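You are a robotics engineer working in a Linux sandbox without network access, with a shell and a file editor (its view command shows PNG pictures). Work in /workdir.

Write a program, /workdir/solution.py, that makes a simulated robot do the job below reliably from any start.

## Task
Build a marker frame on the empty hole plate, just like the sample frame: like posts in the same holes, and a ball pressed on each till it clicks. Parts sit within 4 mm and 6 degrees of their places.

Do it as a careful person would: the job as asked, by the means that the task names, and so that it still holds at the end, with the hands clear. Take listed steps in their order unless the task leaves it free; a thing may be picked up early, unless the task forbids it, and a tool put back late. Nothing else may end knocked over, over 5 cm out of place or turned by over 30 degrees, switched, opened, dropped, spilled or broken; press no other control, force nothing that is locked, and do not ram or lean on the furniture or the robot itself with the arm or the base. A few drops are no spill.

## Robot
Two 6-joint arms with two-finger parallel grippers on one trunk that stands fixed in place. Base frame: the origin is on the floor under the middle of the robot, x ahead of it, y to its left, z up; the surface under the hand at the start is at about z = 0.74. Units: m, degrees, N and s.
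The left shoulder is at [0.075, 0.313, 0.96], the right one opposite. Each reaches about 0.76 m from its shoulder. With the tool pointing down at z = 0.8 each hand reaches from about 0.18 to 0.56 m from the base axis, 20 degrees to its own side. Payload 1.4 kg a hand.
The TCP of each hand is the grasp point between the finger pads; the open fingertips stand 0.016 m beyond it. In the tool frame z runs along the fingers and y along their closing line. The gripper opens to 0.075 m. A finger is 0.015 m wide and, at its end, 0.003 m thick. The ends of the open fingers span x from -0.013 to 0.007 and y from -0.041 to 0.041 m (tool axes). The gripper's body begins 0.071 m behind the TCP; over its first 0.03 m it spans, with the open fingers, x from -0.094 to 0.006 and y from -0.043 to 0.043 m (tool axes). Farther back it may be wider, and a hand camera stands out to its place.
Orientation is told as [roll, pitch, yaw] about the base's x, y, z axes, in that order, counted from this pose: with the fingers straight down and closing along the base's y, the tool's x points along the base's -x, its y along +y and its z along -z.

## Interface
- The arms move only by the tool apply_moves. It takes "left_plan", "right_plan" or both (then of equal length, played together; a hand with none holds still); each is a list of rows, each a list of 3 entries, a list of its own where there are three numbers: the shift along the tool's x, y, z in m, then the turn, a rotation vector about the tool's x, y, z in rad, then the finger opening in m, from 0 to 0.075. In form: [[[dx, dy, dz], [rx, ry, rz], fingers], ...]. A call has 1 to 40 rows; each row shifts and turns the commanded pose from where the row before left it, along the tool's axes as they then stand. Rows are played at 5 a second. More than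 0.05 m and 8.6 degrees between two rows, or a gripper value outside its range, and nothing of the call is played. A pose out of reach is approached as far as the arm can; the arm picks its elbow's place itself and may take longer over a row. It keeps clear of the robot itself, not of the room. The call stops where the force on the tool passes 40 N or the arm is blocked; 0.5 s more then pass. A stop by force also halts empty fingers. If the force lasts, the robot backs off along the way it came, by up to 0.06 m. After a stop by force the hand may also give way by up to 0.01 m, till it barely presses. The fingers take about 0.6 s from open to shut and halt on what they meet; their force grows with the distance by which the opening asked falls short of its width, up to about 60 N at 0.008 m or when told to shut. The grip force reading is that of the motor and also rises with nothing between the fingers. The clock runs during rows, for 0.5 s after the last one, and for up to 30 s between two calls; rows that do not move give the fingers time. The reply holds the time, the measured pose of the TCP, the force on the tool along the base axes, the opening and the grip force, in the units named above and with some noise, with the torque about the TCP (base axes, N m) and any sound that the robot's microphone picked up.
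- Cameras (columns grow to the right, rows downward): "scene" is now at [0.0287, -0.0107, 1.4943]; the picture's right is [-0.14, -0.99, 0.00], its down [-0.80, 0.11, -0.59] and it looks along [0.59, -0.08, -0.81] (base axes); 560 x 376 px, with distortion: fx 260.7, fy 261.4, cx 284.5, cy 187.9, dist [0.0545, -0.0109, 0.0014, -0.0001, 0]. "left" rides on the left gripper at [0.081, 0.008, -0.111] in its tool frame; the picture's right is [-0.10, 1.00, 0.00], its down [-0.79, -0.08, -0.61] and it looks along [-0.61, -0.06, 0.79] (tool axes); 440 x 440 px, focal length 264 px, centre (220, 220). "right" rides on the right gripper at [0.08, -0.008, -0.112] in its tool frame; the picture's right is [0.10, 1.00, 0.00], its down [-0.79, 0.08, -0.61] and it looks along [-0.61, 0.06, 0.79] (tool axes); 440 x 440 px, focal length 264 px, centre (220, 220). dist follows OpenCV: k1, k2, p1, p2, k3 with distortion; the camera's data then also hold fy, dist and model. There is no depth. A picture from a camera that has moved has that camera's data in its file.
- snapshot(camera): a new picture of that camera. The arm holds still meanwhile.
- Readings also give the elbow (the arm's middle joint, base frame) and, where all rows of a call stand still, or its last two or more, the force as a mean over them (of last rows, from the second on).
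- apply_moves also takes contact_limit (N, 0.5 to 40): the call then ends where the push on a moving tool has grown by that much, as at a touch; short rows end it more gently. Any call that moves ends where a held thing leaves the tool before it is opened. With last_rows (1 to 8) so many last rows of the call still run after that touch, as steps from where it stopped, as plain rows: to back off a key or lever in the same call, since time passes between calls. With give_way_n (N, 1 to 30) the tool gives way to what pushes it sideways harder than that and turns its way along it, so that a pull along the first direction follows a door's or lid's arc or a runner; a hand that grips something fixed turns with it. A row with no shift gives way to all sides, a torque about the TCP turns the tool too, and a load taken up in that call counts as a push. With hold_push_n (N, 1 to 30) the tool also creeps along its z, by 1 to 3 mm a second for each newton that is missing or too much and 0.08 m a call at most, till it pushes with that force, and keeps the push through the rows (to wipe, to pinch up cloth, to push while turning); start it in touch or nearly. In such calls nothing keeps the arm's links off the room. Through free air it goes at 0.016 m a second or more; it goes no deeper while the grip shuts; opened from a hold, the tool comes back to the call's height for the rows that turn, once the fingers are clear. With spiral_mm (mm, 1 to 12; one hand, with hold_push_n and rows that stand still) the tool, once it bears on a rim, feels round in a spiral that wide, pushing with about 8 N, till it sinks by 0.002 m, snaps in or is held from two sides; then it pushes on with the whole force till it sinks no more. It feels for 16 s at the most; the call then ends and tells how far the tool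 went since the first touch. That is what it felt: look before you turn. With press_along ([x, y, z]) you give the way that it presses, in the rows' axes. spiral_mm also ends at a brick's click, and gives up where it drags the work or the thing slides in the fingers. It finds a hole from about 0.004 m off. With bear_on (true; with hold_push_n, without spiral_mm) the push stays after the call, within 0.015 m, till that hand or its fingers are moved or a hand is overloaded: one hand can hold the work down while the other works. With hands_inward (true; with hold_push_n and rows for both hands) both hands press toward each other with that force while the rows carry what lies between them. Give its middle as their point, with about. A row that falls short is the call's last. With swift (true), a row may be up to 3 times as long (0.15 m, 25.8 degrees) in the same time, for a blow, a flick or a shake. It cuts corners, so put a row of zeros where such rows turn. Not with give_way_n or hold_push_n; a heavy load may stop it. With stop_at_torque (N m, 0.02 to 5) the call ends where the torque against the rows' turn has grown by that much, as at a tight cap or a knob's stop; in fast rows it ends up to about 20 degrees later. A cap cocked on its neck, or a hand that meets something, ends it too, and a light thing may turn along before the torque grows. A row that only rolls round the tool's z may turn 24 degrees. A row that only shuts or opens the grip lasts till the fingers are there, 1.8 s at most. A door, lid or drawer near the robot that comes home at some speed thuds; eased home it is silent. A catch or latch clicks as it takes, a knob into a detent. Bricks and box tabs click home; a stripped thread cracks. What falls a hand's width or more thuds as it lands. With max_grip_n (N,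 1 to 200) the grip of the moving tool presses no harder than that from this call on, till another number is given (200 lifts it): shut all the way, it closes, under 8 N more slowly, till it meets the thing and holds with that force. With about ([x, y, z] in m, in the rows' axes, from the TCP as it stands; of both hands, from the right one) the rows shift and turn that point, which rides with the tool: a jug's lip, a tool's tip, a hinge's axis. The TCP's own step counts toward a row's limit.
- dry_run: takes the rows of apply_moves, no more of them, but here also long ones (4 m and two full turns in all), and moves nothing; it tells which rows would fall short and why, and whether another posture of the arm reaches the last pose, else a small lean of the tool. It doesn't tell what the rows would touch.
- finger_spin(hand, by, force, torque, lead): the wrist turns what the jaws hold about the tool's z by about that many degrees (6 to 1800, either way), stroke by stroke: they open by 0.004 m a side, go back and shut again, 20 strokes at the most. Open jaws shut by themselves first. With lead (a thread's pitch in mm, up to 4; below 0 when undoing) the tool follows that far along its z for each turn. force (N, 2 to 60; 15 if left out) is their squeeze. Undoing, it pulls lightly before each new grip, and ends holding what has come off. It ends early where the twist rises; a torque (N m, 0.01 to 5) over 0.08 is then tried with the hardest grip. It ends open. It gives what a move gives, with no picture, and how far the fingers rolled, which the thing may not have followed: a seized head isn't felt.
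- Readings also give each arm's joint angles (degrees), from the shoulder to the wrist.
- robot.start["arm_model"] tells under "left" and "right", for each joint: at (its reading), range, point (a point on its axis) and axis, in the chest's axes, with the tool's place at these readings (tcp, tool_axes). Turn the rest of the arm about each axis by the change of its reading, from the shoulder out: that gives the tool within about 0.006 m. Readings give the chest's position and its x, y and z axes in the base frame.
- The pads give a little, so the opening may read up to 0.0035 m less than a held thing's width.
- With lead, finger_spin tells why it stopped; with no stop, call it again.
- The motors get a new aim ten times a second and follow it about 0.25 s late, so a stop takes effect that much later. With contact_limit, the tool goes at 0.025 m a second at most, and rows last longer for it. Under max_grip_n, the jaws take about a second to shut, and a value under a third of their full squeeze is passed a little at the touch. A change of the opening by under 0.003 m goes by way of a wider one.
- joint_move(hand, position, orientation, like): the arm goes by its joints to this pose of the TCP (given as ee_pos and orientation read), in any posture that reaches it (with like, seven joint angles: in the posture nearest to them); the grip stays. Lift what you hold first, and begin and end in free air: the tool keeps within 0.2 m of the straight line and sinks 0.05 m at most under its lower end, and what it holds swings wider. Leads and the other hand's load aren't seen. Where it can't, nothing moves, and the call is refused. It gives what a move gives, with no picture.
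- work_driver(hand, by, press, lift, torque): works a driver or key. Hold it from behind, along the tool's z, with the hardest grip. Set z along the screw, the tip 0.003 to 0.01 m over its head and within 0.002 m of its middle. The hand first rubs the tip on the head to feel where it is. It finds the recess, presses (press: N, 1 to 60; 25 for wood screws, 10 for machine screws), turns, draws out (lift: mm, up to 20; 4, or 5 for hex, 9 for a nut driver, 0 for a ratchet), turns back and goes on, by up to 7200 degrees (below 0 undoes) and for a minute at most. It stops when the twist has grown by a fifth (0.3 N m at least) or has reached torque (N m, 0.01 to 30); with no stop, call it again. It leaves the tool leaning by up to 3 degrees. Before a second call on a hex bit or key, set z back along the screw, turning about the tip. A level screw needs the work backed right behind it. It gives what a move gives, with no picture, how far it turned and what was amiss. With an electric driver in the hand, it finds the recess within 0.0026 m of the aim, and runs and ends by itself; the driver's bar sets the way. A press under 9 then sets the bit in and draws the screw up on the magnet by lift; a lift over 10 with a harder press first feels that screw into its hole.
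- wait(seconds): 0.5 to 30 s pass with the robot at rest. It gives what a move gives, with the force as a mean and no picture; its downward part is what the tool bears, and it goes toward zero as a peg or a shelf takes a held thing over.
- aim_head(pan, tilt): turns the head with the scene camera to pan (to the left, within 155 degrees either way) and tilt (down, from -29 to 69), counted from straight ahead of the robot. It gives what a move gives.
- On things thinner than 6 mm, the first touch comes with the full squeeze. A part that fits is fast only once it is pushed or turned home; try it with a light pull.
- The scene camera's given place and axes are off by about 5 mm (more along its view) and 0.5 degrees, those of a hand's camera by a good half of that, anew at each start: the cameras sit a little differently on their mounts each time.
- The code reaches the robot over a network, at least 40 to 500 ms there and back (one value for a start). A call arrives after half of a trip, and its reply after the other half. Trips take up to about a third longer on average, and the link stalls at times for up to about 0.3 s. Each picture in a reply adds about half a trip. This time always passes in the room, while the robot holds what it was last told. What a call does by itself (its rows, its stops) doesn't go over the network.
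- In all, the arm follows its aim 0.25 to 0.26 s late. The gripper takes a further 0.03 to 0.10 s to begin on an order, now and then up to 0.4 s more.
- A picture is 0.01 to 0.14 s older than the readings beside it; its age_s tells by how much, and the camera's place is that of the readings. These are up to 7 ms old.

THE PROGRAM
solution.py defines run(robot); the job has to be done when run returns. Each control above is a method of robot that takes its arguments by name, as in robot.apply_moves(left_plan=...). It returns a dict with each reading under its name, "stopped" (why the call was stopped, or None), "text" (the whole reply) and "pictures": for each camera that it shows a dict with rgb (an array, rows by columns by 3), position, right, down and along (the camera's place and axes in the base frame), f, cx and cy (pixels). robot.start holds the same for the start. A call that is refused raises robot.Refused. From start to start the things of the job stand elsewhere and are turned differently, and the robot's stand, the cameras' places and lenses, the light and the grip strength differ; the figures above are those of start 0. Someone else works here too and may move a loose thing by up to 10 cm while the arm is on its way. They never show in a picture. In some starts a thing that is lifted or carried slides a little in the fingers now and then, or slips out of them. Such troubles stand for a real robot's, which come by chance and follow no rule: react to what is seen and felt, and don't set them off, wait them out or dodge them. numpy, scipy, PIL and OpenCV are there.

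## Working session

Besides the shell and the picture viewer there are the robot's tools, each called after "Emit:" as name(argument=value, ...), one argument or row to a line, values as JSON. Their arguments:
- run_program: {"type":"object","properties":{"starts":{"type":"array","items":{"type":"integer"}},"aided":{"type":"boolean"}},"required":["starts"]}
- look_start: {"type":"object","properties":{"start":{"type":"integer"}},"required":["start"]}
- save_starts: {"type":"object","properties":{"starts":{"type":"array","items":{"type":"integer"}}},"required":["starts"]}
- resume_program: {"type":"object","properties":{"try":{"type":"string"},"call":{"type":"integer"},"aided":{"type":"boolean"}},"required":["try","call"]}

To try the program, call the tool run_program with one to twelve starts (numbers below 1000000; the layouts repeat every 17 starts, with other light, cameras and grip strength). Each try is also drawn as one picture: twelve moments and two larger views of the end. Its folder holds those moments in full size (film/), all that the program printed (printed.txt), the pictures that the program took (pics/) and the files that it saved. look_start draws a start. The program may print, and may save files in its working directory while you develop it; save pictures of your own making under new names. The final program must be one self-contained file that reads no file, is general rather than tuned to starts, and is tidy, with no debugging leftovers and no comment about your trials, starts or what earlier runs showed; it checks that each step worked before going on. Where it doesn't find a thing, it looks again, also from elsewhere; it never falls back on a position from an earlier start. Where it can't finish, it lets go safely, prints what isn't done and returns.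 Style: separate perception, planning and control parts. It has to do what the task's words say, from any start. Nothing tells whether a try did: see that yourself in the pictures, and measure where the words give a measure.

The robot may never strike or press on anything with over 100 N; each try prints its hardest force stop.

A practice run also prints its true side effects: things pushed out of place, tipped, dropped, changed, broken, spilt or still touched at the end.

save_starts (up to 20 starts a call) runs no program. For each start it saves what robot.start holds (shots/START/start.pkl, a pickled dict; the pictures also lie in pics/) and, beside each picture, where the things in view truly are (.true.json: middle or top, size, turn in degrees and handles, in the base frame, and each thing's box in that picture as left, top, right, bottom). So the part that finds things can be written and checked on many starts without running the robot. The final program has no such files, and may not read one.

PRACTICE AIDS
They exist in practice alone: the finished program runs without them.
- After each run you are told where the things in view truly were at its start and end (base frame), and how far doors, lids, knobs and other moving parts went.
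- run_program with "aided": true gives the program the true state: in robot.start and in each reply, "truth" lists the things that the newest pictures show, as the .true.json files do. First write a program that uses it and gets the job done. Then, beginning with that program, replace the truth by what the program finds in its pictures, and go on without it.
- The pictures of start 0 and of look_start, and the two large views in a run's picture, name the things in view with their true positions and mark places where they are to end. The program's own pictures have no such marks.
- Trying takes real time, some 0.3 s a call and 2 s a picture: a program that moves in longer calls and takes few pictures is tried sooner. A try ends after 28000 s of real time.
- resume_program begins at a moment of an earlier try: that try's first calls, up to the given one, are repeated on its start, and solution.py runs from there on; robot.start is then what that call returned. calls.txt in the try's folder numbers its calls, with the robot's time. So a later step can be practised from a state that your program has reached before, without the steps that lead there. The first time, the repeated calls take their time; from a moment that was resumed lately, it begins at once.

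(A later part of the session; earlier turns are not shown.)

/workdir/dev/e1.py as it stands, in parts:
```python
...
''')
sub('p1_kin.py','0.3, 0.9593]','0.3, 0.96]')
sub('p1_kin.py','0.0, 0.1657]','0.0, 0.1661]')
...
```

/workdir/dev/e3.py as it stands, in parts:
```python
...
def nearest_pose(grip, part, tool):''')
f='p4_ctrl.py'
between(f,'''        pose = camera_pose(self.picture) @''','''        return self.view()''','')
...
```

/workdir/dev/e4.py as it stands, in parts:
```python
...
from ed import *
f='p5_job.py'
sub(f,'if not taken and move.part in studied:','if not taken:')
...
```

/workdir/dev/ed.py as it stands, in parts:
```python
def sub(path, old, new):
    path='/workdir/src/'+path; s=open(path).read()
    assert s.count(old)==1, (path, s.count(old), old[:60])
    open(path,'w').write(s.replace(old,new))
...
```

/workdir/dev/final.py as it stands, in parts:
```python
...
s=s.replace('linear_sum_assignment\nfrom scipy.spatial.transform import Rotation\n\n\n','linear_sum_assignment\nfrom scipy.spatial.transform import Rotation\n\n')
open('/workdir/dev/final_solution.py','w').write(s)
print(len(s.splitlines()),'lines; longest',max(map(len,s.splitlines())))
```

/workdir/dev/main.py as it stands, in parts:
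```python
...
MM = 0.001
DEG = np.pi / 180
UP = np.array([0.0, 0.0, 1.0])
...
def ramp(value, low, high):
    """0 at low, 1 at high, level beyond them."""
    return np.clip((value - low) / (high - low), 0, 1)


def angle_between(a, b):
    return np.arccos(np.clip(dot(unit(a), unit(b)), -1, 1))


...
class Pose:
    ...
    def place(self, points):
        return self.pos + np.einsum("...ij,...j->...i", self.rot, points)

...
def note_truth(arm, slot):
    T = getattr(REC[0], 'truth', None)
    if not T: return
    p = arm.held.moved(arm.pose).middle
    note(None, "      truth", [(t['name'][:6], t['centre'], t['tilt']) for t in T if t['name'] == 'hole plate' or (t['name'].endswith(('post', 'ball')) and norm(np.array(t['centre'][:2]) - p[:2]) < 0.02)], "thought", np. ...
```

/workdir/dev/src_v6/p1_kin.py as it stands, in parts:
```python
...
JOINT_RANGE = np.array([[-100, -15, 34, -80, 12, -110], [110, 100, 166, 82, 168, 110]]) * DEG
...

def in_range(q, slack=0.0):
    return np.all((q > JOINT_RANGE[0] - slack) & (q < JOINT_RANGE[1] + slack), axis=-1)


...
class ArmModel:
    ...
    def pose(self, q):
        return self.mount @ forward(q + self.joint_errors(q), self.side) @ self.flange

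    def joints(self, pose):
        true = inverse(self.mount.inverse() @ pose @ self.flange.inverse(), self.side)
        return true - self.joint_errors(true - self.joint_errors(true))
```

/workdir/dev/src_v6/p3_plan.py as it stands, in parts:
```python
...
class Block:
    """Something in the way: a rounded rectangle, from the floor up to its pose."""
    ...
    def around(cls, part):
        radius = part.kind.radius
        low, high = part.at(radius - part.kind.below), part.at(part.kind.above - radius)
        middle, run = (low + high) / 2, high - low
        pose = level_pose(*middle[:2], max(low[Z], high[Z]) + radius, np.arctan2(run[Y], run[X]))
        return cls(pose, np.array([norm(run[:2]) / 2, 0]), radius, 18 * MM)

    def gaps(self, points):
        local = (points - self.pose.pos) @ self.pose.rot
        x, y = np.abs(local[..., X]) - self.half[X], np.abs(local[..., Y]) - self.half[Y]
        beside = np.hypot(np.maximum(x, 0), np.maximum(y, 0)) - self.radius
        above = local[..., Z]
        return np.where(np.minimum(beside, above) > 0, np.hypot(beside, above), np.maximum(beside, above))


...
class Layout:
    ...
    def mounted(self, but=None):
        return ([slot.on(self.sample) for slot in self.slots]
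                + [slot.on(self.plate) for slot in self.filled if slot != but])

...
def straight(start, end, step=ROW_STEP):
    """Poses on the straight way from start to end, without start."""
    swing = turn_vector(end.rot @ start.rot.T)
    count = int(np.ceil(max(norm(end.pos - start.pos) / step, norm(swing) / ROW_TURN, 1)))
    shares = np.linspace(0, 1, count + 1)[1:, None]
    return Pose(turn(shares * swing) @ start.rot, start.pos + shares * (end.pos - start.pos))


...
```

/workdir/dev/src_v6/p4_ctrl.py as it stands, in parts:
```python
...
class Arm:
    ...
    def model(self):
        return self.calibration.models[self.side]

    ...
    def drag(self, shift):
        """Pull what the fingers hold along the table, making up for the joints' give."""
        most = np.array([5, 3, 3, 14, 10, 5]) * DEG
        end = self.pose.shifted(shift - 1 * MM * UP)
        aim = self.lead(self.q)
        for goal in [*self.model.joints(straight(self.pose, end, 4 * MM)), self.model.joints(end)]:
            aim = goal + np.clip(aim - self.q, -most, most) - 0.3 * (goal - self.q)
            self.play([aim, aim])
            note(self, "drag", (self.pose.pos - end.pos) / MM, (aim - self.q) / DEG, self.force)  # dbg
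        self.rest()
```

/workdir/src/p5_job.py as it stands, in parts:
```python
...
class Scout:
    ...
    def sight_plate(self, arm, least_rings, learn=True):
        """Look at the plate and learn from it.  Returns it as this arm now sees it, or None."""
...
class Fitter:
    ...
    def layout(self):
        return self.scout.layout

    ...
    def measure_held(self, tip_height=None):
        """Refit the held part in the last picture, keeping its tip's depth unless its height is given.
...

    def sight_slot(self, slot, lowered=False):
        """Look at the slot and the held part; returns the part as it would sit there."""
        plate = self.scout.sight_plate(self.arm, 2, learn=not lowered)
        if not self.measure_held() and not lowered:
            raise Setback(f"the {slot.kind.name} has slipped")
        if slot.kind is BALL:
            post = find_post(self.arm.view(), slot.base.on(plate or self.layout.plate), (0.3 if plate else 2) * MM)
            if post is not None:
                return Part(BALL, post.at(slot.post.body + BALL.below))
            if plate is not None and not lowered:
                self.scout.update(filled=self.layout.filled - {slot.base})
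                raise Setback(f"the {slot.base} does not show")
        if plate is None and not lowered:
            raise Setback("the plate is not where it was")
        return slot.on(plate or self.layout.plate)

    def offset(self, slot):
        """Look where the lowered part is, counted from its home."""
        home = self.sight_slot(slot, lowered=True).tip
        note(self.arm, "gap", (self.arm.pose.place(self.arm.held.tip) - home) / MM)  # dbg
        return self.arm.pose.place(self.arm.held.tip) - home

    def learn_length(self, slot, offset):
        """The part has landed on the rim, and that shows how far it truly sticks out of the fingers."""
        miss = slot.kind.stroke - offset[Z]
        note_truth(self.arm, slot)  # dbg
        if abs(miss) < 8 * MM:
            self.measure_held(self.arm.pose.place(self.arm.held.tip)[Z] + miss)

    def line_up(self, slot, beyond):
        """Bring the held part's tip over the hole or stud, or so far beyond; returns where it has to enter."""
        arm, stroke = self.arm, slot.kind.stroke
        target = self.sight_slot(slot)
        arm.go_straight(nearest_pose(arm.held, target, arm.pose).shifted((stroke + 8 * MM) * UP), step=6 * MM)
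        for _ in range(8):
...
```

```bash
cd /workdir; cat src/p3_plan.py src/p3b_choice.py
```

```text
# =============================================================================
# Planning: what is where, and room for the hand
# =============================================================================

@dataclass(frozen=True, eq=False)
class Block:
    """Something in the way: a rounded rectangle, from the floor up to its pose."""
    pose: Pose
    half: np.ndarray
    radius: float = 0.0
    room: float = 10 * MM    # how far the hand would like to keep from it

    @classmethod
    def around(cls, part):
        radius = part.kind.radius
        low, high = part.at(radius - part.kind.below), part.at(part.kind.above - radius)
        middle, run = (low + high) / 2, high - low
        pose = level_pose(*middle[:2], max(low[Z], high[Z]) + radius, np.arctan2(run[Y], run[X]))
        return cls(pose, np.array([norm(run[:2]) / 2, 0]), radius, 18 * MM)

    def gaps(self, points):
        local = (points - self.pose.pos) @ self.pose.rot
        x, y = np.abs(local[..., X]) - self.half[X], np.abs(local[..., Y]) - self.half[Y]
        beside = np.hypot(np.maximum(x, 0), np.maximum(y, 0)) - self.radius
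        above = local[..., Z]
        return np.where(np.minimum(beside, above) > 0, np.hypot(beside, above), np.maximum(beside, above))


TABLE = Block(level_pose(0.57, 0, TABLE_Z, 0), np.array([0.5, 0.7]))
ROBOT_BODY = Block(level_pose(-0.03, 0, 0.89, 0), np.array([0.2, 0.5]), room=28 * MM)

# Points on the motor that stands out from the wrist and does not roll with the tool.
WRIST_MOTOR = np.array([[x, 35 * np.sin(angle), 35 * np.cos(angle)] for x in (-102, -82, -60)
                        for angle in spread(120 * DEG, 30 * DEG)]) * MM


def least_gaps(blocks, poses, points):
    """For each pose and block, how near these points of the tool come to it."""
    placed = poses.place_all(points)
    reach = norm(points).max() + 0.05
    gaps = [block.gaps(placed).min(-1) if block.gaps(poses.pos).min() < reach
            else np.full(poses.pos.shape[:-1], 0.05) for block in blocks]
    return np.stack(gaps, -1)


@lru_cache
def hand_points(opening):
    """Points on the skin of the fingers, the gripper's body and its camera."""
    half = []
    for z in np.array([16, 8, 1, -6, -16, -26, -37, -48, -60]) * MM:
        far, thickness = np.interp(z, FINGER_Z, FINGER_FAR_X), np.interp(z, FINGER_Z, FINGER_THICKNESS)
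        xs = np.linspace(far, FINGER_NEAR_X, 2 + int((FINGER_NEAR_X - far) / (14 * MM)))
        half.append(grid_of(xs, opening / 2 + np.array([0, thickness]), [z]))
    half.append(grid_of([-98 * MM, -86 * MM], opening / 2 + np.array([0, 14, 28]) * MM, [-55 * MM]))
    half.append(grid_of(np.linspace(-97, 9, 7), [9, 28, 47], [-70]) * MM)
    half.append(grid_of([-97, 9], [9, 28, 47], [-90, -110]) * MM)
    half.append(grid_of([25, 45], [8], [-122]) * MM)
    half += [grid_of([x], [9, 26], [z]) * MM for x, z in ((66, -117), (79, -107), (93, -98), (108, -118), (85, -139))]
    half = np.vstack(half)
    return np.vstack([half, half * [1, -1, 1]])


def hand_gaps(blocks, model, q, points):
    """For each posture and block, how near these points of the tool, or the wrist's motor, come to it."""
    poses = model.pose(q)
    unrolled = Pose(poses.rot @ turn_about(Z, model.side * q[:, 5]), poses.place(-WRIST_TO_TCP))
    return np.minimum(least_gaps(blocks, poses, points), least_gaps(blocks, unrolled, WRIST_MOTOR))


def part_points(part):
    """Points on the skin of a part."""
    first, second = across(part.axis)
    ring = np.array([first, second, -first, -second]) * part.kind.radius
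    heights = np.linspace(-part.kind.below, part.kind.body, 5)
    return (part.origin + heights[:, None, None] * part.axis + ring).reshape(-1, 3)


@dataclass(frozen=True)
class Slot:
    """One part of the frame: a post in a hole, or the ball on that post."""
    kind: Kind
    hole: int
    post: Kind

    def __str__(self):
        return f"{self.kind.name} at {HOLE_NAMES[self.hole]}"

    def on(self, plate):
        return seated(self.kind, plate, self.hole, self.post)

    @property
    def base(self):
        return Slot(self.post, self.hole, self.post)


@dataclass(frozen=True)
class Layout:
    """Where everything on the table is."""
    table: Block
    plate: Pose
    sample: Pose
    slots: tuple
    filled: frozenset = frozenset()
    loose: tuple = ()
    holders: tuple = ()
    clutter: tuple = ()

    @property
    def plates(self):
        return self.plate, self.sample

    @property
    def missing(self):
        return [slot for slot in self.slots if slot not in self.filled]

    def mounted(self, but=None):
        return ([slot.on(self.sample) for slot in self.slots]
                + [slot.on(self.plate) for slot in self.filled if slot != but])

    def slabs(self):
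        return ([Block(plate_middle(plate), PLATE_HALF) for plate in self.plates]
                + [Block(holder, HOLDER_HALF) for holder in self.holders])

    def walls(self):
        """Behind and beside the table there may be walls."""
        ways = np.array([[1, 0], [0, 1], [0, -1]]) * (self.table.half + 1)
        return [Block(self.table.pose.shifted([*way, 1]), np.ones(2), room=20 * MM) for way in ways]

    def blocks(self, but=None):
        """Everything that is in the way, but for one loose part or filled slot."""
        parts = [part for part in self.loose if part is not but] + self.mounted(but)
        return [TABLE, ROBOT_BODY, *self.walls(), *self.slabs(), *(Block(*patch) for patch in self.clutter),
                *map(Block.around, parts)]

    def on_table(self, part):
        return covers(self.table.pose, self.table.half, part.middle, -25 * MM)

    def support(self, point):
        """The height of what a part at this place rests on."""
        return max([TABLE_Z] + [slab.pose.pos[Z] for slab in self.slabs() if covers(slab.pose, slab.half, point)])


# =============================================================================
# Planning: grips and stances
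# =============================================================================

SPINS = np.arange(0, 360, 6) * DEG
LEANS = np.arange(-39, 52, 3) * DEG
SQUARE = np.array([0, 180]) * DEG
CAMERA_IN_TOOL = np.array([81, 0, -111]) * MM
LOOK_LIFT = 75 * MM
IMPOSSIBLE = 1000.0


@dataclass(frozen=True, eq=False)
class Stance:
    """A pose of the tool at a part, and that part in the tool frame."""
    cost: float
    tool: Pose
    grip: Part


def cost_of(option):
    return option.cost


def pick_opening(grip):
    return 2 * (grip.kind.radius + abs(grip.origin[Y])) + 20 * MM


def tilt_of(grip):
    """How far the tool leans when the gripped part is upright."""
    return np.arctan2(-grip.axis[X], -grip.axis[Z])


@lru_cache
def upright_grips(kind):
    """An upright part in the tool frame, for each lean of the tool."""
    pad = np.array([-1, 0, 4] if kind is BALL else [2, 0, 10]) * MM
    tilts = np.r_[-10:35:5, 33:54:3, 53:63:2] * DEG
    usual = max(kind.body / 2 + 1 * MM, kind.body - 16 * MM)
    heights = np.where(tilts < 52 * DEG, usual, kind.body - 7 * MM) * (kind is not BALL)
    return [Part(kind, pad - axis * height, axis) for axis, height in zip(UP @ tool_rotation(tilts, 0.0), heights)]


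def hanging(grip):
    """A gripped post after it has slid down till the fingertips are on its stud."""
    slide = grip.kind.body + 3 * MM - dot(FINGER_TIP - grip.origin, grip.axis)
    return replace(grip, origin=grip.at(-slide)) if slide > 7 * MM else grip


def stance_costs(model, poses, grip, blocks):
    """For tool poses with this grip: how much the hand lacks ease, room and sight of the part."""
    q = model.joints(poses)
    possible = in_range(q) & in_range(model.joints(poses.shifted(LOOK_LIFT * UP)), 3 * DEG)
    possible &= poses.rot[:, Z, Z] < -0.4
    costs = np.full(len(q), IMPOSSIBLE)
    if not possible.any():
        return costs
    poses, q = poses[possible], q[possible]
    gaps = hand_gaps(blocks, model, q, hand_points(round(pick_opening(grip), 3)))
    wanted = np.array([block.room for block in blocks])
    crowding = np.sum((np.maximum(wanted - gaps, 0) / (5 * MM)) ** 2, -1)
    crowding[np.any(gaps < wanted / 7, -1)] = IMPOSSIBLE
    sight_lines = np.linspace([grip.tip, grip.origin], [CAMERA_IN_TOOL] * 2, 14)[2:].reshape(-1, 3)
    parts = [block for block in blocks if block.radius] or [ROBOT_BODY]
    hidden = 2 * ramp(least_gaps(parts, poses, sight_lines).min(-1), 9 * MM, 2 * MM)
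    to_limit = np.minimum(q - JOINT_RANGE[0], JOINT_RANGE[1] - q).min(-1)
    strain = ((q[:, 5] / (80 * DEG)) ** 2 + ((q[:, 4] - np.pi / 2) / (45 * DEG)) ** 2
              + 2 * ramp(q[:, 2], 65 * DEG, 34 * DEG) + 2 * ramp(to_limit, 8 * DEG, 0)
              + 30 * poses.rot[:, Z, Y] ** 2)
    costs[possible] = np.minimum(crowding + hidden + strain, IMPOSSIBLE)
    return costs


def upright_stance(model, grip, part, blocks):
    """The best of the tool poses that put the gripped part where an upright part is."""
    rot = tool_rotation(tilt_of(grip), 0.0)
    rot = turn_about(Z, SPINS) @ turn_between(rot @ grip.axis, UP) @ rot
    poses = Pose(rot, part.origin - rot @ grip.origin)
    costs = stance_costs(model, poses, grip, blocks)
    return Stance(costs.min(), poses[costs.argmin()], grip)


def lying_stances(model, part, blocks, skews, aside=0.0):
    """Ways to grip a lying part, with the tool's yaw off the part's heading by one of the skews.

    A ball's middle then sits so far aside from the tool's middle plane.
    """
    lean, skew = grid_of(LEANS, skews).T
    rot = tool_rotation(lean, np.arctan2(part.axis[Y], part.axis[X]) + skew)
    if part.kind is BALL:
        pad, spot = np.array([1.5 * MM, aside, 8.5 * MM]), part.origin
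    else:
        pad, spot = np.array([3.5, 0, 13]) * MM, part.at(part.kind.body - 6 * MM)
    poses = Pose(rot, spot - rot @ pad)
    costs = stance_costs(model, poses, Part(part.kind, pad), blocks) + (10 if aside else 25) * np.sin(skew) ** 2
    return [Stance(costs[index], poses[index], part.moved(poses[index].inverse()))
            for index in np.flatnonzero(costs < IMPOSSIBLE)]


def ways_to_take(model, part, blocks):
    """The stances from which a part can be gripped.  A lying ball may also be taken askew or endwise."""
    if part.upright:
        return [upright_stance(model, grip, part, blocks) for grip in upright_grips(part.kind)]
    if part.kind is not BALL:
        return lying_stances(model, part, blocks, SQUARE)
    stances = lying_stances(model, part, blocks, np.add.outer(SQUARE, spread(56 * DEG, 8 * DEG)).ravel())
    for sign in (-1, 1):
        stances += lying_stances(model, part, blocks, sign * 90 * DEG + spread(16 * DEG, 4 * DEG), -sign * 4 * MM)
    return stances


def shifted_to(stance, part):
    """A stance's tool pose, following the part to where it has been found since."""
    tool, planned = stance.tool, stance.grip.moved(stance.tool)
    swing = np.arctan2(np.cross(planned.axis, part.axis)[Z], dot(planned.axis[:2], part.axis[:2]))
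    if not part.upright and abs(swing) < 15 * DEG:
        tool = tool.turned(turn_about(Z, swing), planned.middle)
    return tool.shifted(part.middle - planned.middle)


def nearest_pose(grip, part, tool):
    """The tool pose that puts the gripped part where part is, turning least from tool."""
    rot = turn_between(tool.rot @ grip.axis, part.axis) @ tool.rot
    return Pose(rot, part.origin - rot @ grip.origin)


# =============================================================================
# Planning: paths
# =============================================================================

ROW_STEP, ROW_TURN = 22 * MM, 5 * DEG
TRAVEL_ROOM = 24 * MM
ARCHES = np.array([0, 5, 10, 15]) * DEG


def straight(start, end, step=ROW_STEP):
    """Poses on the straight way from start to end, without start."""
    swing = turn_vector(end.rot @ start.rot.T)
    count = int(np.ceil(max(norm(end.pos - start.pos) / step, norm(swing) / ROW_TURN, 1)))
    shares = np.linspace(0, 1, count + 1)[1:, None]
    return Pose(turn(shares * swing) @ start.rot, start.pos + shares * (end.pos - start.pos))


def sweep(model, start, end, arch):
    """Joint angles from one pose to another, slowing toward the end; midway the shoulder lifts by arch."""
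    first, last = model.joints(start), model.joints(end)
    rows = max(norm(end.pos - start.pos) / ROW_STEP, np.abs(last - first).max() / ROW_TURN) + 2 * arch / ROW_TURN
    shares = 1 - (1 - np.linspace(0, 1, int(1.15 * rows) + 3)[1:, None]) ** 1.5
    return first + shares * (last - first) - arch * np.sin(np.pi * shares) * (JOINTS == SHOULDER_JOINT)


def route(model, start, end, blocks, points):
    """Joint angles that rise, cross and sink from start to end, as low as leaves room."""
    best = (np.inf, None)
    for arch, level in grid_of(ARCHES, np.arange(min(start.pos[Z], end.pos[Z]), 1.0, 10 * MM)):
        first, last = (pose.shifted(max(level - pose.pos[Z], 0) * UP) for pose in (start, end))
        if not in_range(model.joints(first), 6 * DEG) or not in_range(model.joints(last), 6 * DEG):
            continue
        crossing = sweep(model, first, last, arch)
        path = [model.joints(straight(start, first))] if level > start.pos[Z] else []
        path += [crossing] + ([model.joints(straight(last, end, 15 * MM))] if level > end.pos[Z] else [])
        path = np.vstack(path)
        if not in_range(path, 6 * DEG).all():
            continue
        halfway = (crossing + np.vstack([model.joints(first), crossing[:-1]])) / 2
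        gaps = hand_gaps(blocks, model, np.vstack([crossing, halfway]), points)
        lack = np.sum(np.maximum(TRAVEL_ROOM - gaps, 0) ** 2)
        if lack < best[0]:
            best = (lack, path)
        if lack == 0:
            break
    return best[1]


def park_pose(side):
    """Where a hand hides nothing from the head camera."""
    return Pose(tool_rotation(0.0, 10 * DEG * side), np.array([0.27, 0.395 * side, 0.96]))


def search_poses(side):
    """Poses from which a hand's camera sweeps its half of the table."""
    return [Pose(tool_rotation(tilt * DEG, side * yaw * DEG), np.array([x, side * y, 0.95]))
            for x, y, tilt, yaw in ((0.28, 0.36, -10, 5), (0.3, 0.24, -10, -35), (0.33, 0.08, 0, -40),
                                    (0.46, 0.12, 10, -25), (0.46, 0.3, 10, 0))]


def viewing_postures(model, plate, blocks, count):
    """Joint angles, as unlike each other as may be, from which the camera sees the plate well."""
    tilt, swing, distance, aside = grid_of(np.array([0, 15, 30, 40]) * DEG, spread(50 * DEG, 25 * DEG),
                                           [0.24, 0.29, 0.34, 0.4, 0.46], spread(20 * DEG, 20 * DEG)).T
    yaw = bearing(model.side, plate.pos) + swing
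    slant = np.minimum(tilt + 18 * DEG, np.maximum(45 * DEG, tilt + 15 * DEG))
    eye = plate.pos + distance[:, None] * (np.cos(slant)[:, None] * UP
                                           - np.sin(slant)[:, None] * heading(yaw + aside))
    rot = tool_rotation(tilt, yaw)
    poses = Pose(rot, eye - rot @ CAMERA_IN_TOOL)
    q = model.joints(poses)
    usable = in_range(q) & (poses.pos[:, X] > 0.25)
    usable &= hand_gaps(blocks, model, np.nan_to_num(q), hand_points(FULL_OPENING)).min(-1) > 27 * MM
    q, blur = q[usable], (distance / np.cos(slant))[usable]
    if not len(q):
        return q
    q = q[blur <= max(0.49, np.sort(blur)[:3 * count].max())]
    traits = q * [3, 1.5, 1, 1.5, 1.5, 1]
    chosen = [norm(traits - traits.mean(0)).argmin()]
    while len(chosen) < min(count, len(q)):
        chosen.append(norm(traits[:, None] - traits[chosen]).min(1).argmax())
    return q[chosen[:1] + sorted(chosen[1:], key=lambda index: q[index, 5])]
# =============================================================================
# Planning: which part goes next, and where
# =============================================================================

RELAY_COST = 14.0
EASY_REACH = 0.69
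LONGEST_PULL = 42 * MM


@dataclass(frozen=True, eq=False)
class Move:
    """A part, the arm that takes it and how, and the slot that it is meant for.

    A move that is not direct only puts the part down where it can be gripped better.
    """
    cost: float
    side: int
    part: Part
    stance: Stance
    slot: Slot
    direct: bool


@dataclass(frozen=True, eq=False)
class Trouble:
    """A place where a step has failed, and with which arm and grip."""
    place: np.ndarray
    side: int
    grip: Part


def wariness(troubles, side, grip, part):
    """The cost of trying again what has failed; another grip or arm costs less."""
    return sum(9 + (trouble.side == side) * (3 + 6 * (angle_between(trouble.grip.axis, grip.axis) < 11 * DEG))
               for trouble in troubles if norm(trouble.place - part.origin) < 15 * MM)


def can_stand_up(grip):
    """Whether the hand keeps clear of the table when it holds the lying part upright."""
    return -40 * DEG < tilt_of(grip) < 52 * DEG and abs(grip.axis[Y]) < 0.2


def overturn_cost(tilt):
    """The more a ball lies on its head, the harder it is to stand up."""
    return (np.maximum(tilt - LYING_BALL_TILT, 0) / (8 * DEG)) ** 2


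def relay_cost(grip, part):
    """The cost of putting a part down and taking it anew; twice if it cannot be stood up at once."""
    if part.upright or can_stand_up(grip):
        return RELAY_COST + (tilt_of(grip) / (45 * DEG)) ** 2
    return 2 * RELAY_COST + overturn_cost(angle_between(tool_rotation(LEANS[2:-2], 0.0) @ grip.axis, UP).min())


def mount_stance(model, grip, slot, layout):
    """Mounting is surest with the camera looking down on the plate at a slant."""
    stance = upright_stance(model, grip, slot.on(layout.plate), layout.blocks(slot.base))
    tilt = tilt_of(grip) / DEG
    return replace(stance, cost=stance.cost + ((tilt - 12) / 18) ** 2 + 2 * max(tilt - 48, 0))


def choose_move(models, layout, slots, troubles):
    """The next move toward filling these slots, or None if no part for them can be gripped.

    Parts are shared out among the slots first.  Then goes the part that is easy
    to take and whose slot would be hardest to reach once the others are filled.
    """
    @lru_cache(maxsize=None)
    def picks(part):
        """The best ways to take a part, as (cost, cost of a relay, side, stance)."""
        ways = [(stance.cost + wariness(troubles, side, stance.grip, part),
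                 relay_cost(stance.grip, part), side, stance)
                for side, model in models.items() for stance in ways_to_take(model, part, layout.blocks(part))]
        return sorted(ways, key=lambda way: way[0] + way[1])[:60]

    @lru_cache(maxsize=None)
    def mounting(side, grip, slot):
        return (mount_stance(models[side], grip, slot, layout).cost
                + wariness(troubles, side, grip, slot.on(layout.plate)))

    def best_move(part, slot):
        easiest = min(mounting(side, grip, slot) for side in models for grip in upright_grips(slot.kind))
        moves = [Move(IMPOSSIBLE, 0, part, None, slot, False)]
        for cost, relay, side, stance in picks(part):
            moves.append(Move(cost + relay + easiest, side, part, stance, slot, False))
            if cost < IMPOSSIBLE and (part.upright or part.kind is not BALL):
                moves.append(Move(cost + mounting(side, stance.grip, slot), side, part, stance, slot, True))
        return min(moves, key=cost_of)

    chosen = []
    for kind in (*POSTS, BALL):
        table = [[best_move(part, slot) for slot in slots if slot.kind is kind]
                 for part in layout.loose if part.kind is kind]
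        if table:
            pairs = zip(*linear_sum_assignment([[move.cost for move in row] for row in table]))
            chosen += [table[row][column] for row, column in pairs]

    def urgency(move):
        if not move.direct:
            return 10 * (not move.part.upright) - 0.3 * move.cost
        crowded = replace(layout, filled=layout.filled | set(slots) - {move.slot})
        now, later = (mount_stance(models[move.side], move.stance.grip, move.slot, state).cost
                      for state in (layout, crowded))
        return min(later - now, 30) - 0.3 * (move.cost - now)

    return max((move for move in chosen if move.cost < IMPOSSIBLE), key=urgency, default=None)


def free_places(layout, count):
    """Well spaced places on the table with much room, in easy reach of both arms."""
    places = grid_of(np.arange(0.3, 0.63, 0.02), spread(0.4, 0.02), [TABLE_Z])
    room = np.min([block.gaps(places) for block in layout.blocks() if block is not TABLE], axis=0)
    merit = (np.minimum(room, 70 * MM) - (room < 30 * MM) - 0.1 * norm(places - [0.42, 0, TABLE_Z])
             - 15 * MM * ramp(places[:, X], 0.35, 0.3))
    chosen = []
    for place in places[np.argsort(-merit)]:
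        if len(chosen) < count and all(norm(place - other) > 70 * MM for other in chosen):
            chosen.append(place)
    return chosen


def standing_spots(models, side, held, layout, slot):
    """Ways to stand the held part on the table; the costs include taking it on to the slot."""
    blocks = layout.blocks()
    mounts = sorted(((mount_stance(model, grip, slot, layout).cost, model, grip)
                     for model in models.values() for grip in upright_grips(held.kind)), key=score_of)[:8]
    for place in free_places(layout, 14):
        part = Part(held.kind, place + held.kind.below * UP)
        stance = upright_stance(models[side], held, part, blocks)
        if stance.cost < IMPOSSIBLE:
            later = min(cost + upright_stance(model, grip, part, blocks).cost for cost, model, grip in mounts)
            yield replace(stance, cost=stance.cost + later - mounts[0][0])


def lying_spots(models, side, held, layout):
    """Ways to lay the held part on the table; the costs include standing it up afterwards."""
    blocks, kind = layout.blocks(), held.kind
    tilts = angle_between(tool_rotation(LEANS, 0.0) @ held.axis, UP)
    if kind is BALL:
        unfit = overturn_cost(tilts) + IMPOSSIBLE * (tilts < 60 * DEG)
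    else:
        unfit = ((tilts - 90 * DEG) / (2 * DEG)) ** 2
    for place in free_places(layout, 8):
        for yaw in np.arange(0, 360, 20) * DEG:
            rot = tool_rotation(LEANS, yaw)
            poses = Pose(rot, place + kind.radius * UP - rot @ held.middle)
            costs = stance_costs(models[side], poses, held, blocks)
            best = np.argmin(costs + unfit)
            if costs[best] + unfit[best] < IMPOSSIBLE:
                part = held.moved(poses[best])
                later = min((stance.cost + relay_cost(stance.grip, part) for model in models.values()
                             for stance in lying_stances(model, part, blocks, SQUARE)), default=IMPOSSIBLE)
                yield Stance(costs[best] + unfit[best] + later, poses[best], held)


def choose_spot(models, side, held, layout, slot):
    """The stance that puts the held part down so that it is easiest to go on from there, or None."""
    spots = list(standing_spots(models, side, held, layout, slot))
    if all(spot.cost > RELAY_COST for spot in spots):
        spots += lying_spots(models, side, held, layout)
    return min(spots, key=cost_of, default=None)


def choose_pull(layout, longest):
    """A short free shift of the plate, if that is needed to bring all holes within reach."""
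    def farthest(shift):
        places = layout.plate.place(HOLES[[slot.hole for slot in layout.missing]]) + shift
        return np.min([norm((places - shoulder_of(side))[:, :2]) for side in SIDES.values()], axis=0).max()

    if farthest(0.0) < EASY_REACH or longest < 10 * MM:
        return None
    corners = grid_of(np.linspace(-1, 1, 21), np.linspace(-1, 1, 15), [0]) * [*PLATE_HALF, 0] - 15 * MM * UP
    footprint = plate_middle(layout.plate).place(corners)
    others = replace(layout, plate=layout.sample, filled=frozenset()).blocks()[1:]
    shifts = [length * heading(angle) for length in np.linspace(0.4, 1, 4) * longest
              for angle in np.arange(120, 241, 15) * DEG]
    free = [shift for shift in shifts if min(block.gaps(footprint + shift).min() for block in others) > 6 * MM]
    return min(free, key=farthest, default=None)


def pulls_straight(layout, slot, shift):
    """Whether a pull at this slot's post shifts the plate without turning it much."""
    return norm(np.cross(slot.on(layout.plate).origin - plate_middle(layout.plate).pos, unit(shift))) < 40 * MM
```

```bash
cd /workdir; ls -d runs/* tries/* 2>/dev/null | tail -15; ls; cat dev/n.sh; cat dev/ed.py
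```

```text
runs/038_start608
runs/038_start609
runs/038_start610
runs/039_start599
runs/039_start601
runs/039_start603
runs/039_start606
runs/039_start607
runs/039_start611
runs/039_start612
runs/039_start614
runs/039_start616
runs/039_start626
runs/039_start633
runs/039_start650
dev
pics
runs
shots
solution.py
src
start0
#!/bin/bash
# n.sh RUN from to [exclude-regex]
awk -v a=$2 -v b=$3 '{n=substr($1,2)+0; if(n>=a&&n<=b)print}' /workdir/runs/$1/notes.txt | grep -Ev "holder|${4:-survey}" | cut -c1-${W:-150}
def sub(path, old, new):
    path='/workdir/src/'+path; s=open(path).read()
    assert s.count(old)==1, (path, s.count(old), old[:60])
    open(path,'w').write(s.replace(old,new))
def between(path, a, b, new):
    path='/workdir/src/'+path; s=open(path).read(); i=s.index(a); j=s.index(b,i) if b else len(s)
    open(path,'w').write(s[:i]+new+s[j:])
```

```bash
cd /workdir; grep -n "drag" runs/039_start650/notes.txt | cut -c1-260 | head -40; grep -n "MOVE" runs/039_start650/notes.txt | cut -c1-220 | head -20; ls runs | awk -F'start' '{print $2%17, $0}' | grep '^4 '
```

```text
83:[84]l drag [36.32 20.52  1.12] [ 0.18 -0.87  1.   -0.6   0.1   0.13] [ 3.9 -1.3 -0.1] 
84:[85]l drag [36.03 20.19  1.15] [ 0.54 -1.51  2.12 -0.69  0.31  0.38] [ 3.7 -0.9  2.5] 
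85:[86]l drag [34.27 19.57  1.28] [ 0.84 -1.2   0.88  1.58 -0.04  0.79] [ 5.4 -1.4  1.3] 
86:[87]l drag [33.67 18.31  1.69] [ 1.18 -1.78  1.67  2.46 -0.6   1.31] [ 6.9 -0.8  0.4] 
87:[88]l drag [32.52 17.89  1.82] [ 1.64 -2.06  1.55  4.47 -1.38  1.74] [ 8.9 -1.7 -0.9] 
88:[89]l drag [31.4  16.9   2.42] [ 2.12 -2.27  1.21  7.07 -2.44  2.2 ] [12.7 -1.1 -2.3] 
89:[90]l drag [28.71 15.82  3.22] [ 2.64 -2.76  1.85  8.47 -3.63  2.43] [11.2 -0.6 -4.1] 
90:[91]l drag [19.52 13.28  6.38] [ 2.83 -2.12  1.39  9.04 -4.84  2.79] [10.5  1.5 -2.4] 
91:[92]l drag [16.51 12.28  6.92] [ 3.27 -1.9   1.7   9.27 -5.79  3.14] [10.9  1.8 -2. ] 
92:[93]l drag [13.43 10.42  7.4 ] [ 3.71 -1.8   2.39  9.12 -6.7   3.5 ] [11.9  1.9 -0.6] 
93:[94]l drag [8.22 7.93 7.82] [ 3.94 -1.24  2.28  9.3  -7.89  3.97] [11.8  1.6 -1.4] 
94:[95]l drag [7.35 6.8  7.46] [ 4.24 -0.97  2.62  9.28 -8.89  4.08] [12.5  3.7  1.4] 
169:[150]l drag [10.33 18.07  1.45] [ 0.15 -0.15 -0.32  0.02  0.09  0.18] [ 0.6 -0.2 -0.8] 
170:[151]l drag [ 9.81 17.13  1.07] [ 0.51 -0.1  -0.4   0.04  0.34  0.55] [0.1 1.7 0.4] 
171:[152]l drag [ 9.14 15.81  1.09] [ 0.8  -0.04 -0.41 -0.02 -0.05  1.13] [ 0.   1.7 -1. ] 
172:[153]l drag [ 8.28 14.95  1.02] [ 1.16  0.11 -0.6  -0.01 -0.87  1.51] [-0.1  2.8 -0.8] 
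173:[154]l drag [ 7.54 13.59  1.13] [ 1.58  0.28 -0.79 -0.02 -1.96  1.92] [-0.3  3.  -1.7] 
174:[155]l drag [ 6.95 12.04  1.28] [ 1.98  0.47 -0.99  0.04 -3.58  2.39] [ 1.2  4.9 -0.7] 
175:[156]l drag [ 6.47 11.6   1.08] [ 2.45  0.68 -1.29  0.12 -4.91  2.88] [ 0.1  6.  -0.4] 
222:[191]l drag [16.24 15.45  1.08] [ 0.16 -0.72  0.71 -0.47  0.11  0.13] [ 0.7 -0.3  0.1] 
223:[192]l drag [16.19 14.81  1.21] [ 0.51 -1.27  1.73 -0.6   0.33  0.45] [ 3.5 -0.1  2.4] 
224:[193]l drag [15.01 13.66  1.4 ] [ 0.76 -1.3   1.38  0.84 -0.2   0.91] [3.4 0.  1.2] 
225:[194]l drag [14.4  13.05  1.33] [ 1.25 -1.58  1.42  2.26 -0.56  1.28] [6.8 0.  0.6] 
226:[195]l drag [13.41 12.19  1.48] [ 1.72 -1.83  1.31  4.08 -1.54  1.58] [ 6.2  0.7 -1.7] 
227:[196]l drag [13.01 10.85  1.95] [ 2.25 -2.28  1.6   5.92 -2.72  2.07] [11.   1.3 -2.6] 
228:[197]l drag [10.32 10.07  2.74] [ 2.66 -2.33  1.48  7.35 -3.98  2.42] [ 8.4  3.6 -0.7] 
37:[57] MOVE 1 m@[432.  267.5 760. ] medium post at B2 42.00 3.72 True [-0.04 -0.02  0.  ] 
96:[103] PLATE MOVED [17.69 18.01  0.  ] -4.78 
97:[103] MOVE 1 m@[470.5 319.5 760. ] medium post at D3 25.00 1.46 True None 
132:[128] MOVE 1 l@[486.5 281.5 760. ] long post at A3 39.00 2.62 True [-0.01 -0.02  0.  ] 
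177:[164] PLATE MOVED [11.66 20.53  0.  ] -0.90 
178:[164] MOVE 1 s@[544.6 290.5 755. ] short post at D1 42.00 4.32 True [-0.02 -0.02  0.  ] 
230:[205] PLATE MOVED [13.81 17.35  0.  ] -0.85 
231:[205] MOVE 1 s@[582.3 276.4 755. ] short post at A1 53.00 24.95 True None 
279:[246] MOVE 1 l@[494.5 239.5 760. ] long post at C3 30.00 1.00 True None 
351:[287] MOVE -1 s@[380.   0. 755.] short post at A1 57.00 40.61 True None 
452:[363] MOVE 1 b@[ 458.8 -129.7  772. ] ball at B2 42.00 3.97 True None 
458:[375] MOVE 1 b@[ 488.3 -143.   772. ] ball at B2 42.00 3.98 True None 
560:[447] MOVE 1 b@[468.  -2. 760.] ball at D3 25.00 1.43 True None 
639:[511] MOVE -1 b@[ 585.5 -232.5  760. ] ball at C3 51.00 12.30 True None 
816:[613] MOVE -1 b@[ 521.5 -271.   760. ] ball at A3 45.00 8.82 True None 
885:[672] MOVE 1 b@[ 490. -226.  760.] ball at D1 48.00 5.94 True None 
4 018_start4
4 019_start21
4 021_start21
4 026_start55
4 027_start72
4 028_start106
4 030_start123
4 038_start599
4 039_start599
4 039_start616
4 039_start633
4 039_start650
```

```bash
cd /workdir; for r in 038_start599 039_start599 039_start616 039_start633 030_start123 028_start106; do echo "== $r"; grep -E "drag|MOVE|PLATE MOVED" runs/$r/notes.txt | awk '/drag/{last=$0; next} {if(last){print last; last=""}; print}' | cut -c1-130 | head -14; done
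```

```text
== 038_start599
[55] MOVE 1 m@[444.5 257.5 760. ] medium post at B2 48.00 5.07 True [-0.04 -0.02  0.  ] 
[60] MOVE 1 m@[426.2 261.2 760. ] medium post at B2 48.00 5.07 True [-0.04 -0.02  0.  ] 
[78] PLATE MOVED [-16.11  -2.3    0.  ] 0.16 
[108] PLATE MOVED [-10.03  -1.67   0.  ] 0.33 
[108] MOVE 1 l@[503.  228.5 760. ] long post at A3 48.00 6.40 True [-0.04 -0.02  0.  ] 
[118] MOVE 1 l@[496.  270.5 760. ] long post at A3 48.00 6.37 True [-0.04 -0.02  0.  ] 
[128] MOVE 1 m@[440.  60. 755.] medium post at B2 51.00 29.79 True [-0.04 -0.02  0.  ] 
[194] MOVE -1 m@[ 400. -220.  755.] medium post at B2 57.00 44.01 True [-0.04 -0.02  0.  ] 
[199] MOVE -1 m@[ 449.4 -221.1  755. ] medium post at B2 57.00 43.54 True [-0.04 -0.02  0.  ] 
[257]r drag [2.41 1.21 3.55] [-0.1  -1.76  1.8   7.95 -0.05  0.36] [ 8.9  4.1 -3.3] 
[266] PLATE MOVED [6.63 5.34 0.  ] -5.93 
[266] MOVE 1 m@[482.5 309.5 760. ] medium post at D3 33.00 1.47 True None 
[271] MOVE 1 m@[442.9 310.1 760. ] medium post at D3 33.00 1.47 True None 
[306] MOVE 1 s@[556.5 280.5 755. ] short post at D1 51.00 13.11 True [-0.01 -0.01  0.  ] 
== 039_start599
[58] MOVE 1 m@[429. 264. 760.] medium post at B2 42.00 3.70 True [-0.04 -0.02  0.  ] 
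[97]l drag [5.95 6.64 7.54] [ 4.14 -1.25  2.83  8.36 -9.2   4.05] [12.4  4.   0. ] 
[105] PLATE MOVED [16.65 15.6   0.  ] -5.20 
[105] MOVE 1 s@[541. 287. 755.] short post at A1 53.00 24.79 True None 
[141] MOVE 1 m@[468.5 316.  760. ] medium post at D3 25.00 1.40 True None 
[169] MOVE 1 s@[582.3 275.9 755. ] short post at D1 42.00 4.03 True None 
[204] MOVE 1 l@[484.5 279.5 760. ] long post at A3 39.00 2.64 True None 
[231] MOVE 1 l@[488.5 236.  760. ] long post at C3 30.00 1.00 True None 
[268] MOVE 1 b@[ 461.3 -129.7  772. ] ball at A1 55.00 21.39 True None 
[321] MOVE 1 b@[472.   0. 760.] ball at D3 25.00 1.44 True None 
[346] MOVE -1 b@[ 588.5 -232.   760. ] ball at C3 51.00 12.17 True None 
[422] MOVE -1 b@[ 692.  -176.5  760. ] ball at B2 53.00 17.11 True None 
[451] MOVE -1 b@[ 591.5 -233.5  760. ] ball at A3 39.00 3.55 True None 
[456] MOVE 1 b@[ 488. -220.  760.] ball at D1 48.00 5.63 True None 
== 039_start616
[71] MOVE 1 m@[427.  263.5 760. ] medium post at B2 42.00 3.76 True [-0.04 -0.02  0.  ] 
[112]l drag [6.12 6.59 7.25] [ 4.28 -0.92  2.48  9.25 -8.8   3.88] [12.1  3.4  0.4] 
[120] PLATE MOVED [14.7  14.36  0.  ] -4.93 
[120] MOVE 1 s@[541.1 287.  755. ] short post at A1 53.00 24.83 True None 
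[147] MOVE 1 m@[467. 316. 760.] medium post at D3 25.00 1.47 True None 
[175] MOVE 1 s@[578.8 274.4 755. ] short post at D1 42.00 4.12 True None 
[203] MOVE 1 l@[478.5 275.  760. ] long post at A3 39.00 2.68 True None 
[242] MOVE 1 l@[491.5 237.5 760. ] long post at C3 30.00 1.00 True None 
[267] MOVE 1 b@[ 459.3 -133.3  772. ] ball at A1 55.00 21.48 True None 
[277] MOVE 1 b@[ 522.7 -149.   772. ] ball at A1 55.00 21.48 True None 
[332] MOVE 1 b@[468.  -2. 760.] ball at D3 25.00 1.50 True None 
[357] MOVE -1 b@[ 587.5 -233.5  760. ] ball at C3 51.00 12.17 True None 
[403] MOVE -1 b@[ 690. -178.  760.] ball at B2 53.00 16.88 True None 
[429] MOVE 1 b@[ 486. -222.  760.] ball at D1 48.00 5.73 True None 
== 039_start633
[54] MOVE 1 m@[427. 264. 760.] medium post at B2 42.00 3.70 True [-0.04 -0.02  0.  ] 
[111]l drag [6.45 7.93 7.52] [ 4.22 -0.92  2.38  8.98 -8.31  4.19] [12.5  3.2  0. ] 
[119] PLATE MOVED [17.59 18.53  0.  ] -4.83 
[119] MOVE 1 l@[477.  275.5 760. ] long post at C3 25.00 1.54 True [-0.02  0.    0.  ] 
[152]l drag [14.64 -1.09  1.59] [ 1.22 -2.03  1.52 10.47 -1.22  1.68] [ 9.6 -1.1 -1.8] 
[160] PLATE MOVED [23.83  1.08  0.  ] -0.77 
[160] MOVE 1 s@[580.9 276.4 755. ] short post at A1 53.00 26.09 True None 
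[193] MOVE 1 l@[489.  236.5 760. ] long post at A3 39.00 2.34 True [-0.01 -0.02  0.  ] 
[221]l drag [ 7.13 12.24  1.46] [ 2.67  0.7  -1.39  0.43 -5.5   3.08] [ 0.3  6.6 -0.2] 
[229] PLATE MOVED [11.61 21.54  0.  ] -0.81 
[229] MOVE 1 s@[542.1 288.5 755. ] short post at D1 39.00 4.08 True None 
[281] MOVE 1 m@[468.  317.5 760. ] medium post at D3 25.00 1.20 True None 
[317] MOVE 1 b@[ 464.5 -131.8  772. ] ball at A1 55.00 21.50 True None 
[350] MOVE 1 b@[472.  -2. 760.] ball at D3 25.00 1.49 True None 
== 030_start123
[54] MOVE 1 m@[465.  317.7 755. ] medium post at B2 42.00 3.96 True [-0.04 -0.02  0.  ] 
[106]l drag [6.32 8.2  8.15] [ 4.2  -0.46  1.9  10.02 -7.95  3.99] [12.   2.6  0.3] 
[114] PLATE MOVED [18.5  17.03  0.  ] -3.61 
[114] MOVE 1 l@[491.8 239.2 755. ] long post at A3 39.00 3.58 True [-0.02 -0.01  0.  ] 
[139]l drag [13.11  5.85  6.12] [ 2.44 -2.57  1.77  6.76 -4.48  3.23] [ 8.6  0.1 -1.4] 
[147] PLATE MOVED [20.05 11.65  0.  ] 0.22 
[147] MOVE 1 l@[481.7 281.5 755. ] long post at C3 30.00 1.43 True None 
[193] MOVE 1 s@[539.5 290.  755. ] short post at A1 53.00 29.98 True None 
[227] MOVE 1 s@[576.2 276.4 755. ] short post at D1 42.00 4.25 True None 
[260] MOVE 1 m@[428.2 265.8 755. ] medium post at D3 25.00 3.53 True None 
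[302] MOVE 1 b@[401.5 313.5 760. ] ball at D3 25.00 1.56 True None 
[312] MOVE 1 b@[470.  -2. 760.] ball at D3 25.00 1.56 True None 
[337] MOVE 1 b@[ 468.5 -136.5  760. ] ball at B2 42.00 4.47 True None 
[342] MOVE 1 b@[ 461.1 -131.4  770.1] ball at A1 55.00 33.18 True None 
== 028_start106
[60] MOVE 1 m@[428.  264.5 760. ] medium post at B2 42.00 3.76 True [-0.04 -0.02  0.  ] 
[123]l drag [6.15 7.33 6.79] [ 4.19 -1.29  2.56  8.9  -8.92  3.99] [11.2  3.7  0.3] 
[131] PLATE MOVED [16.16 18.13  0.  ] -5.16 
[131] MOVE 1 s@[579.7 275.9 755. ] short post at A1 53.00 25.51 True None 
[160] MOVE 1 m@[468.5 318.  760. ] medium post at D3 25.00 1.51 True None 
[184] MOVE 1 l@[478.5 277.  760. ] long post at A3 39.00 2.66 True None 
[224] MOVE 1 l@[486. 236. 760.] long post at C3 30.00 1.00 True None 
[255] MOVE 1 s@[540.4 288.5 755. ] short post at D1 42.00 3.98 True None 
[286] MOVE 1 b@[ 461.5 -131.3  772. ] ball at A1 55.00 21.66 True None 
[315] MOVE 1 b@[470.   0. 760.] ball at D3 25.00 1.50 True None 
[342] MOVE -1 b@[ 586. -230.  760.] ball at C3 51.00 12.42 True None 
[393] MOVE -1 b@[ 688. -176.  760.] ball at B2 53.00 17.44 True None 
[437] MOVE 1 b@[ 486. -220.  760.] ball at D1 48.00 5.76 True None 
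[468] MOVE -1 b@[ 516. -262.  760.] ball at A3 39.00 3.62 True None 
```

```bash
cd /workdir; ls runs/039_start650; cat runs/039_start650/*.txt 2>/dev/null | grep -iE "plate" | grep -v "^\[" | head -10
```

```text
calls.txt
film
film.png
log00.pkl
log01.pkl
log02.pkl
log03.pkl
log04.pkl
log05.pkl
log06.pkl
main_used.py
notes.txt
pics
printed.txt
solution.py
```

```bash
cd /workdir; cp -r src dev/src_v7; cat > /tmp/fix.py <<'EOF'
import sys; sys.path.insert(0,'/workdir/dev')
from ed import *
# 1 hidden held part
sub('p5_job.py','''    def sight_slot(self, slot, lowered=False):
        """Look at the slot and the held part; returns the part as it would sit there."""
        plate = self.scout.sight_plate(self.arm, 2, learn=not lowered)
        if not self.measure_held() and not lowered:
''','''    def held_in_sight(self, slot):
        """Whether no part of the frames stands between the camera and the held part."""
        arm = self.arm
        line = arm.pose.place(np.linspace(arm.held.middle, arm.camera.pos, 40))
        return all(Block.around(part).gaps(line).min() > 3 * MM for part in self.layout.mounted(slot.base))

    def sight_slot(self, slot, lowered=False):
        """Look at the slot and the held part; returns the part as it would sit there."""
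        plate = self.scout.sight_plate(self.arm, 2, learn=not lowered)
        if not self.measure_held() and not lowered and self.held_in_sight(slot):
''')
sub('p3_plan.py','hidden = 2 * ramp(','hidden = 5 * ramp(')
# 2 route slack
sub('p3_plan.py','''    best = (np.inf, None)
    for arch, level''','''    best = (np.inf, None)
    slack = max(6 * DEG, 1 * DEG - range_left(model.joints(start)))
    for arch, level''')
sub('p3_plan.py','if not in_range(model.joints(first), 6 * DEG) or not in_range(model.joints(last), 6 * DEG):','if not in_range(model.joints(first), slack) or not in_range(model.joints(last), slack):')
sub('p3_plan.py','if not in_range(path, 6 * DEG).all():','if not in_range(path, slack).all():')
sub('p3_plan.py','''    to_limit = np.minimum(q - JOINT_RANGE[0], JOINT_RANGE[1] - q).min(-1)
''','')
sub('p3_plan.py','2 * ramp(to_limit, 8 * DEG, 0)','2 * ramp(range_left(q), 8 * DEG, 0)')
sub('p1_kin.py','''def in_range(q, slack=0.0):
    return np.all((q > JOINT_RANGE[0] - slack) & (q < JOINT_RANGE[1] + slack), axis=-1)
''','''def range_left(q):
    """How near the joints come to an end of their range; below 0 beyond it."""
    return np.minimum(q - JOINT_RANGE[0], JOINT_RANGE[1] - q).min(-1)


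def in_range(q, slack=0.0):
    return range_left(q) > -slack
''')
# 3 learn_length
sub('p5_job.py','''        """The part has landed on the rim, and that shows how far it truly sticks out of the fingers."""
        miss = slot.kind.stroke - offset[Z]
        note_truth(self.arm, slot)  # dbg
        if abs(miss) < 8 * MM:
            self.measure_held(self.arm.pose.place(self.arm.held.tip)[Z] + miss)
''','''        """The part has landed on the rim, and that shows how far it truly sticks out of the fingers.

        It shows less surely, the flatter the camera's line of sight is.
        """
        arm, miss = self.arm, slot.kind.stroke - offset[Z]
        tip = arm.pose.place(arm.held.tip)
        slope = np.tan(angle_between(arm.pose.place(arm.camera.pos) - tip, UP))
        note_truth(self.arm, slot)  # dbg
        if abs(miss) < 8 * MM:
            self.measure_held(tip[Z] + miss / (1 + (slope / 4) ** 2))
''')
# 4 pull
sub('p4_ctrl.py','for goal in [*self.model.joints(straight(self.pose, end, 4 * MM)), self.model.joints(end)]:','for goal in [*self.model.joints(straight(self.pose, end, 4 * MM)), *[self.model.joints(end)] * 4]:')
sub('p4_ctrl.py','most = np.array([5, 3, 3, 14, 10, 5]) * DEG','most = np.array([6, 3, 3, 14, 12, 5]) * DEG')
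sub('p3b_choice.py','longest < 10 * MM','longest < 25 * MM')
EOF
python3 /tmp/fix.py && bash dev/build.sh && cp dev/stub_main.py solution.py && python3 dev/final.py && python3 dev/undef.py | head
```

```text
2629 lines; longest 118
unused local nests in find_holders
unused local limit in find_holders
unused local support in settle_ball
unused local slide in refit_held
unused local view in read_pattern
unused local plate in read_pattern
unused local size in __init__
unused local placed in least_gaps
unused local reach in least_gaps
unused local but in mounted
```

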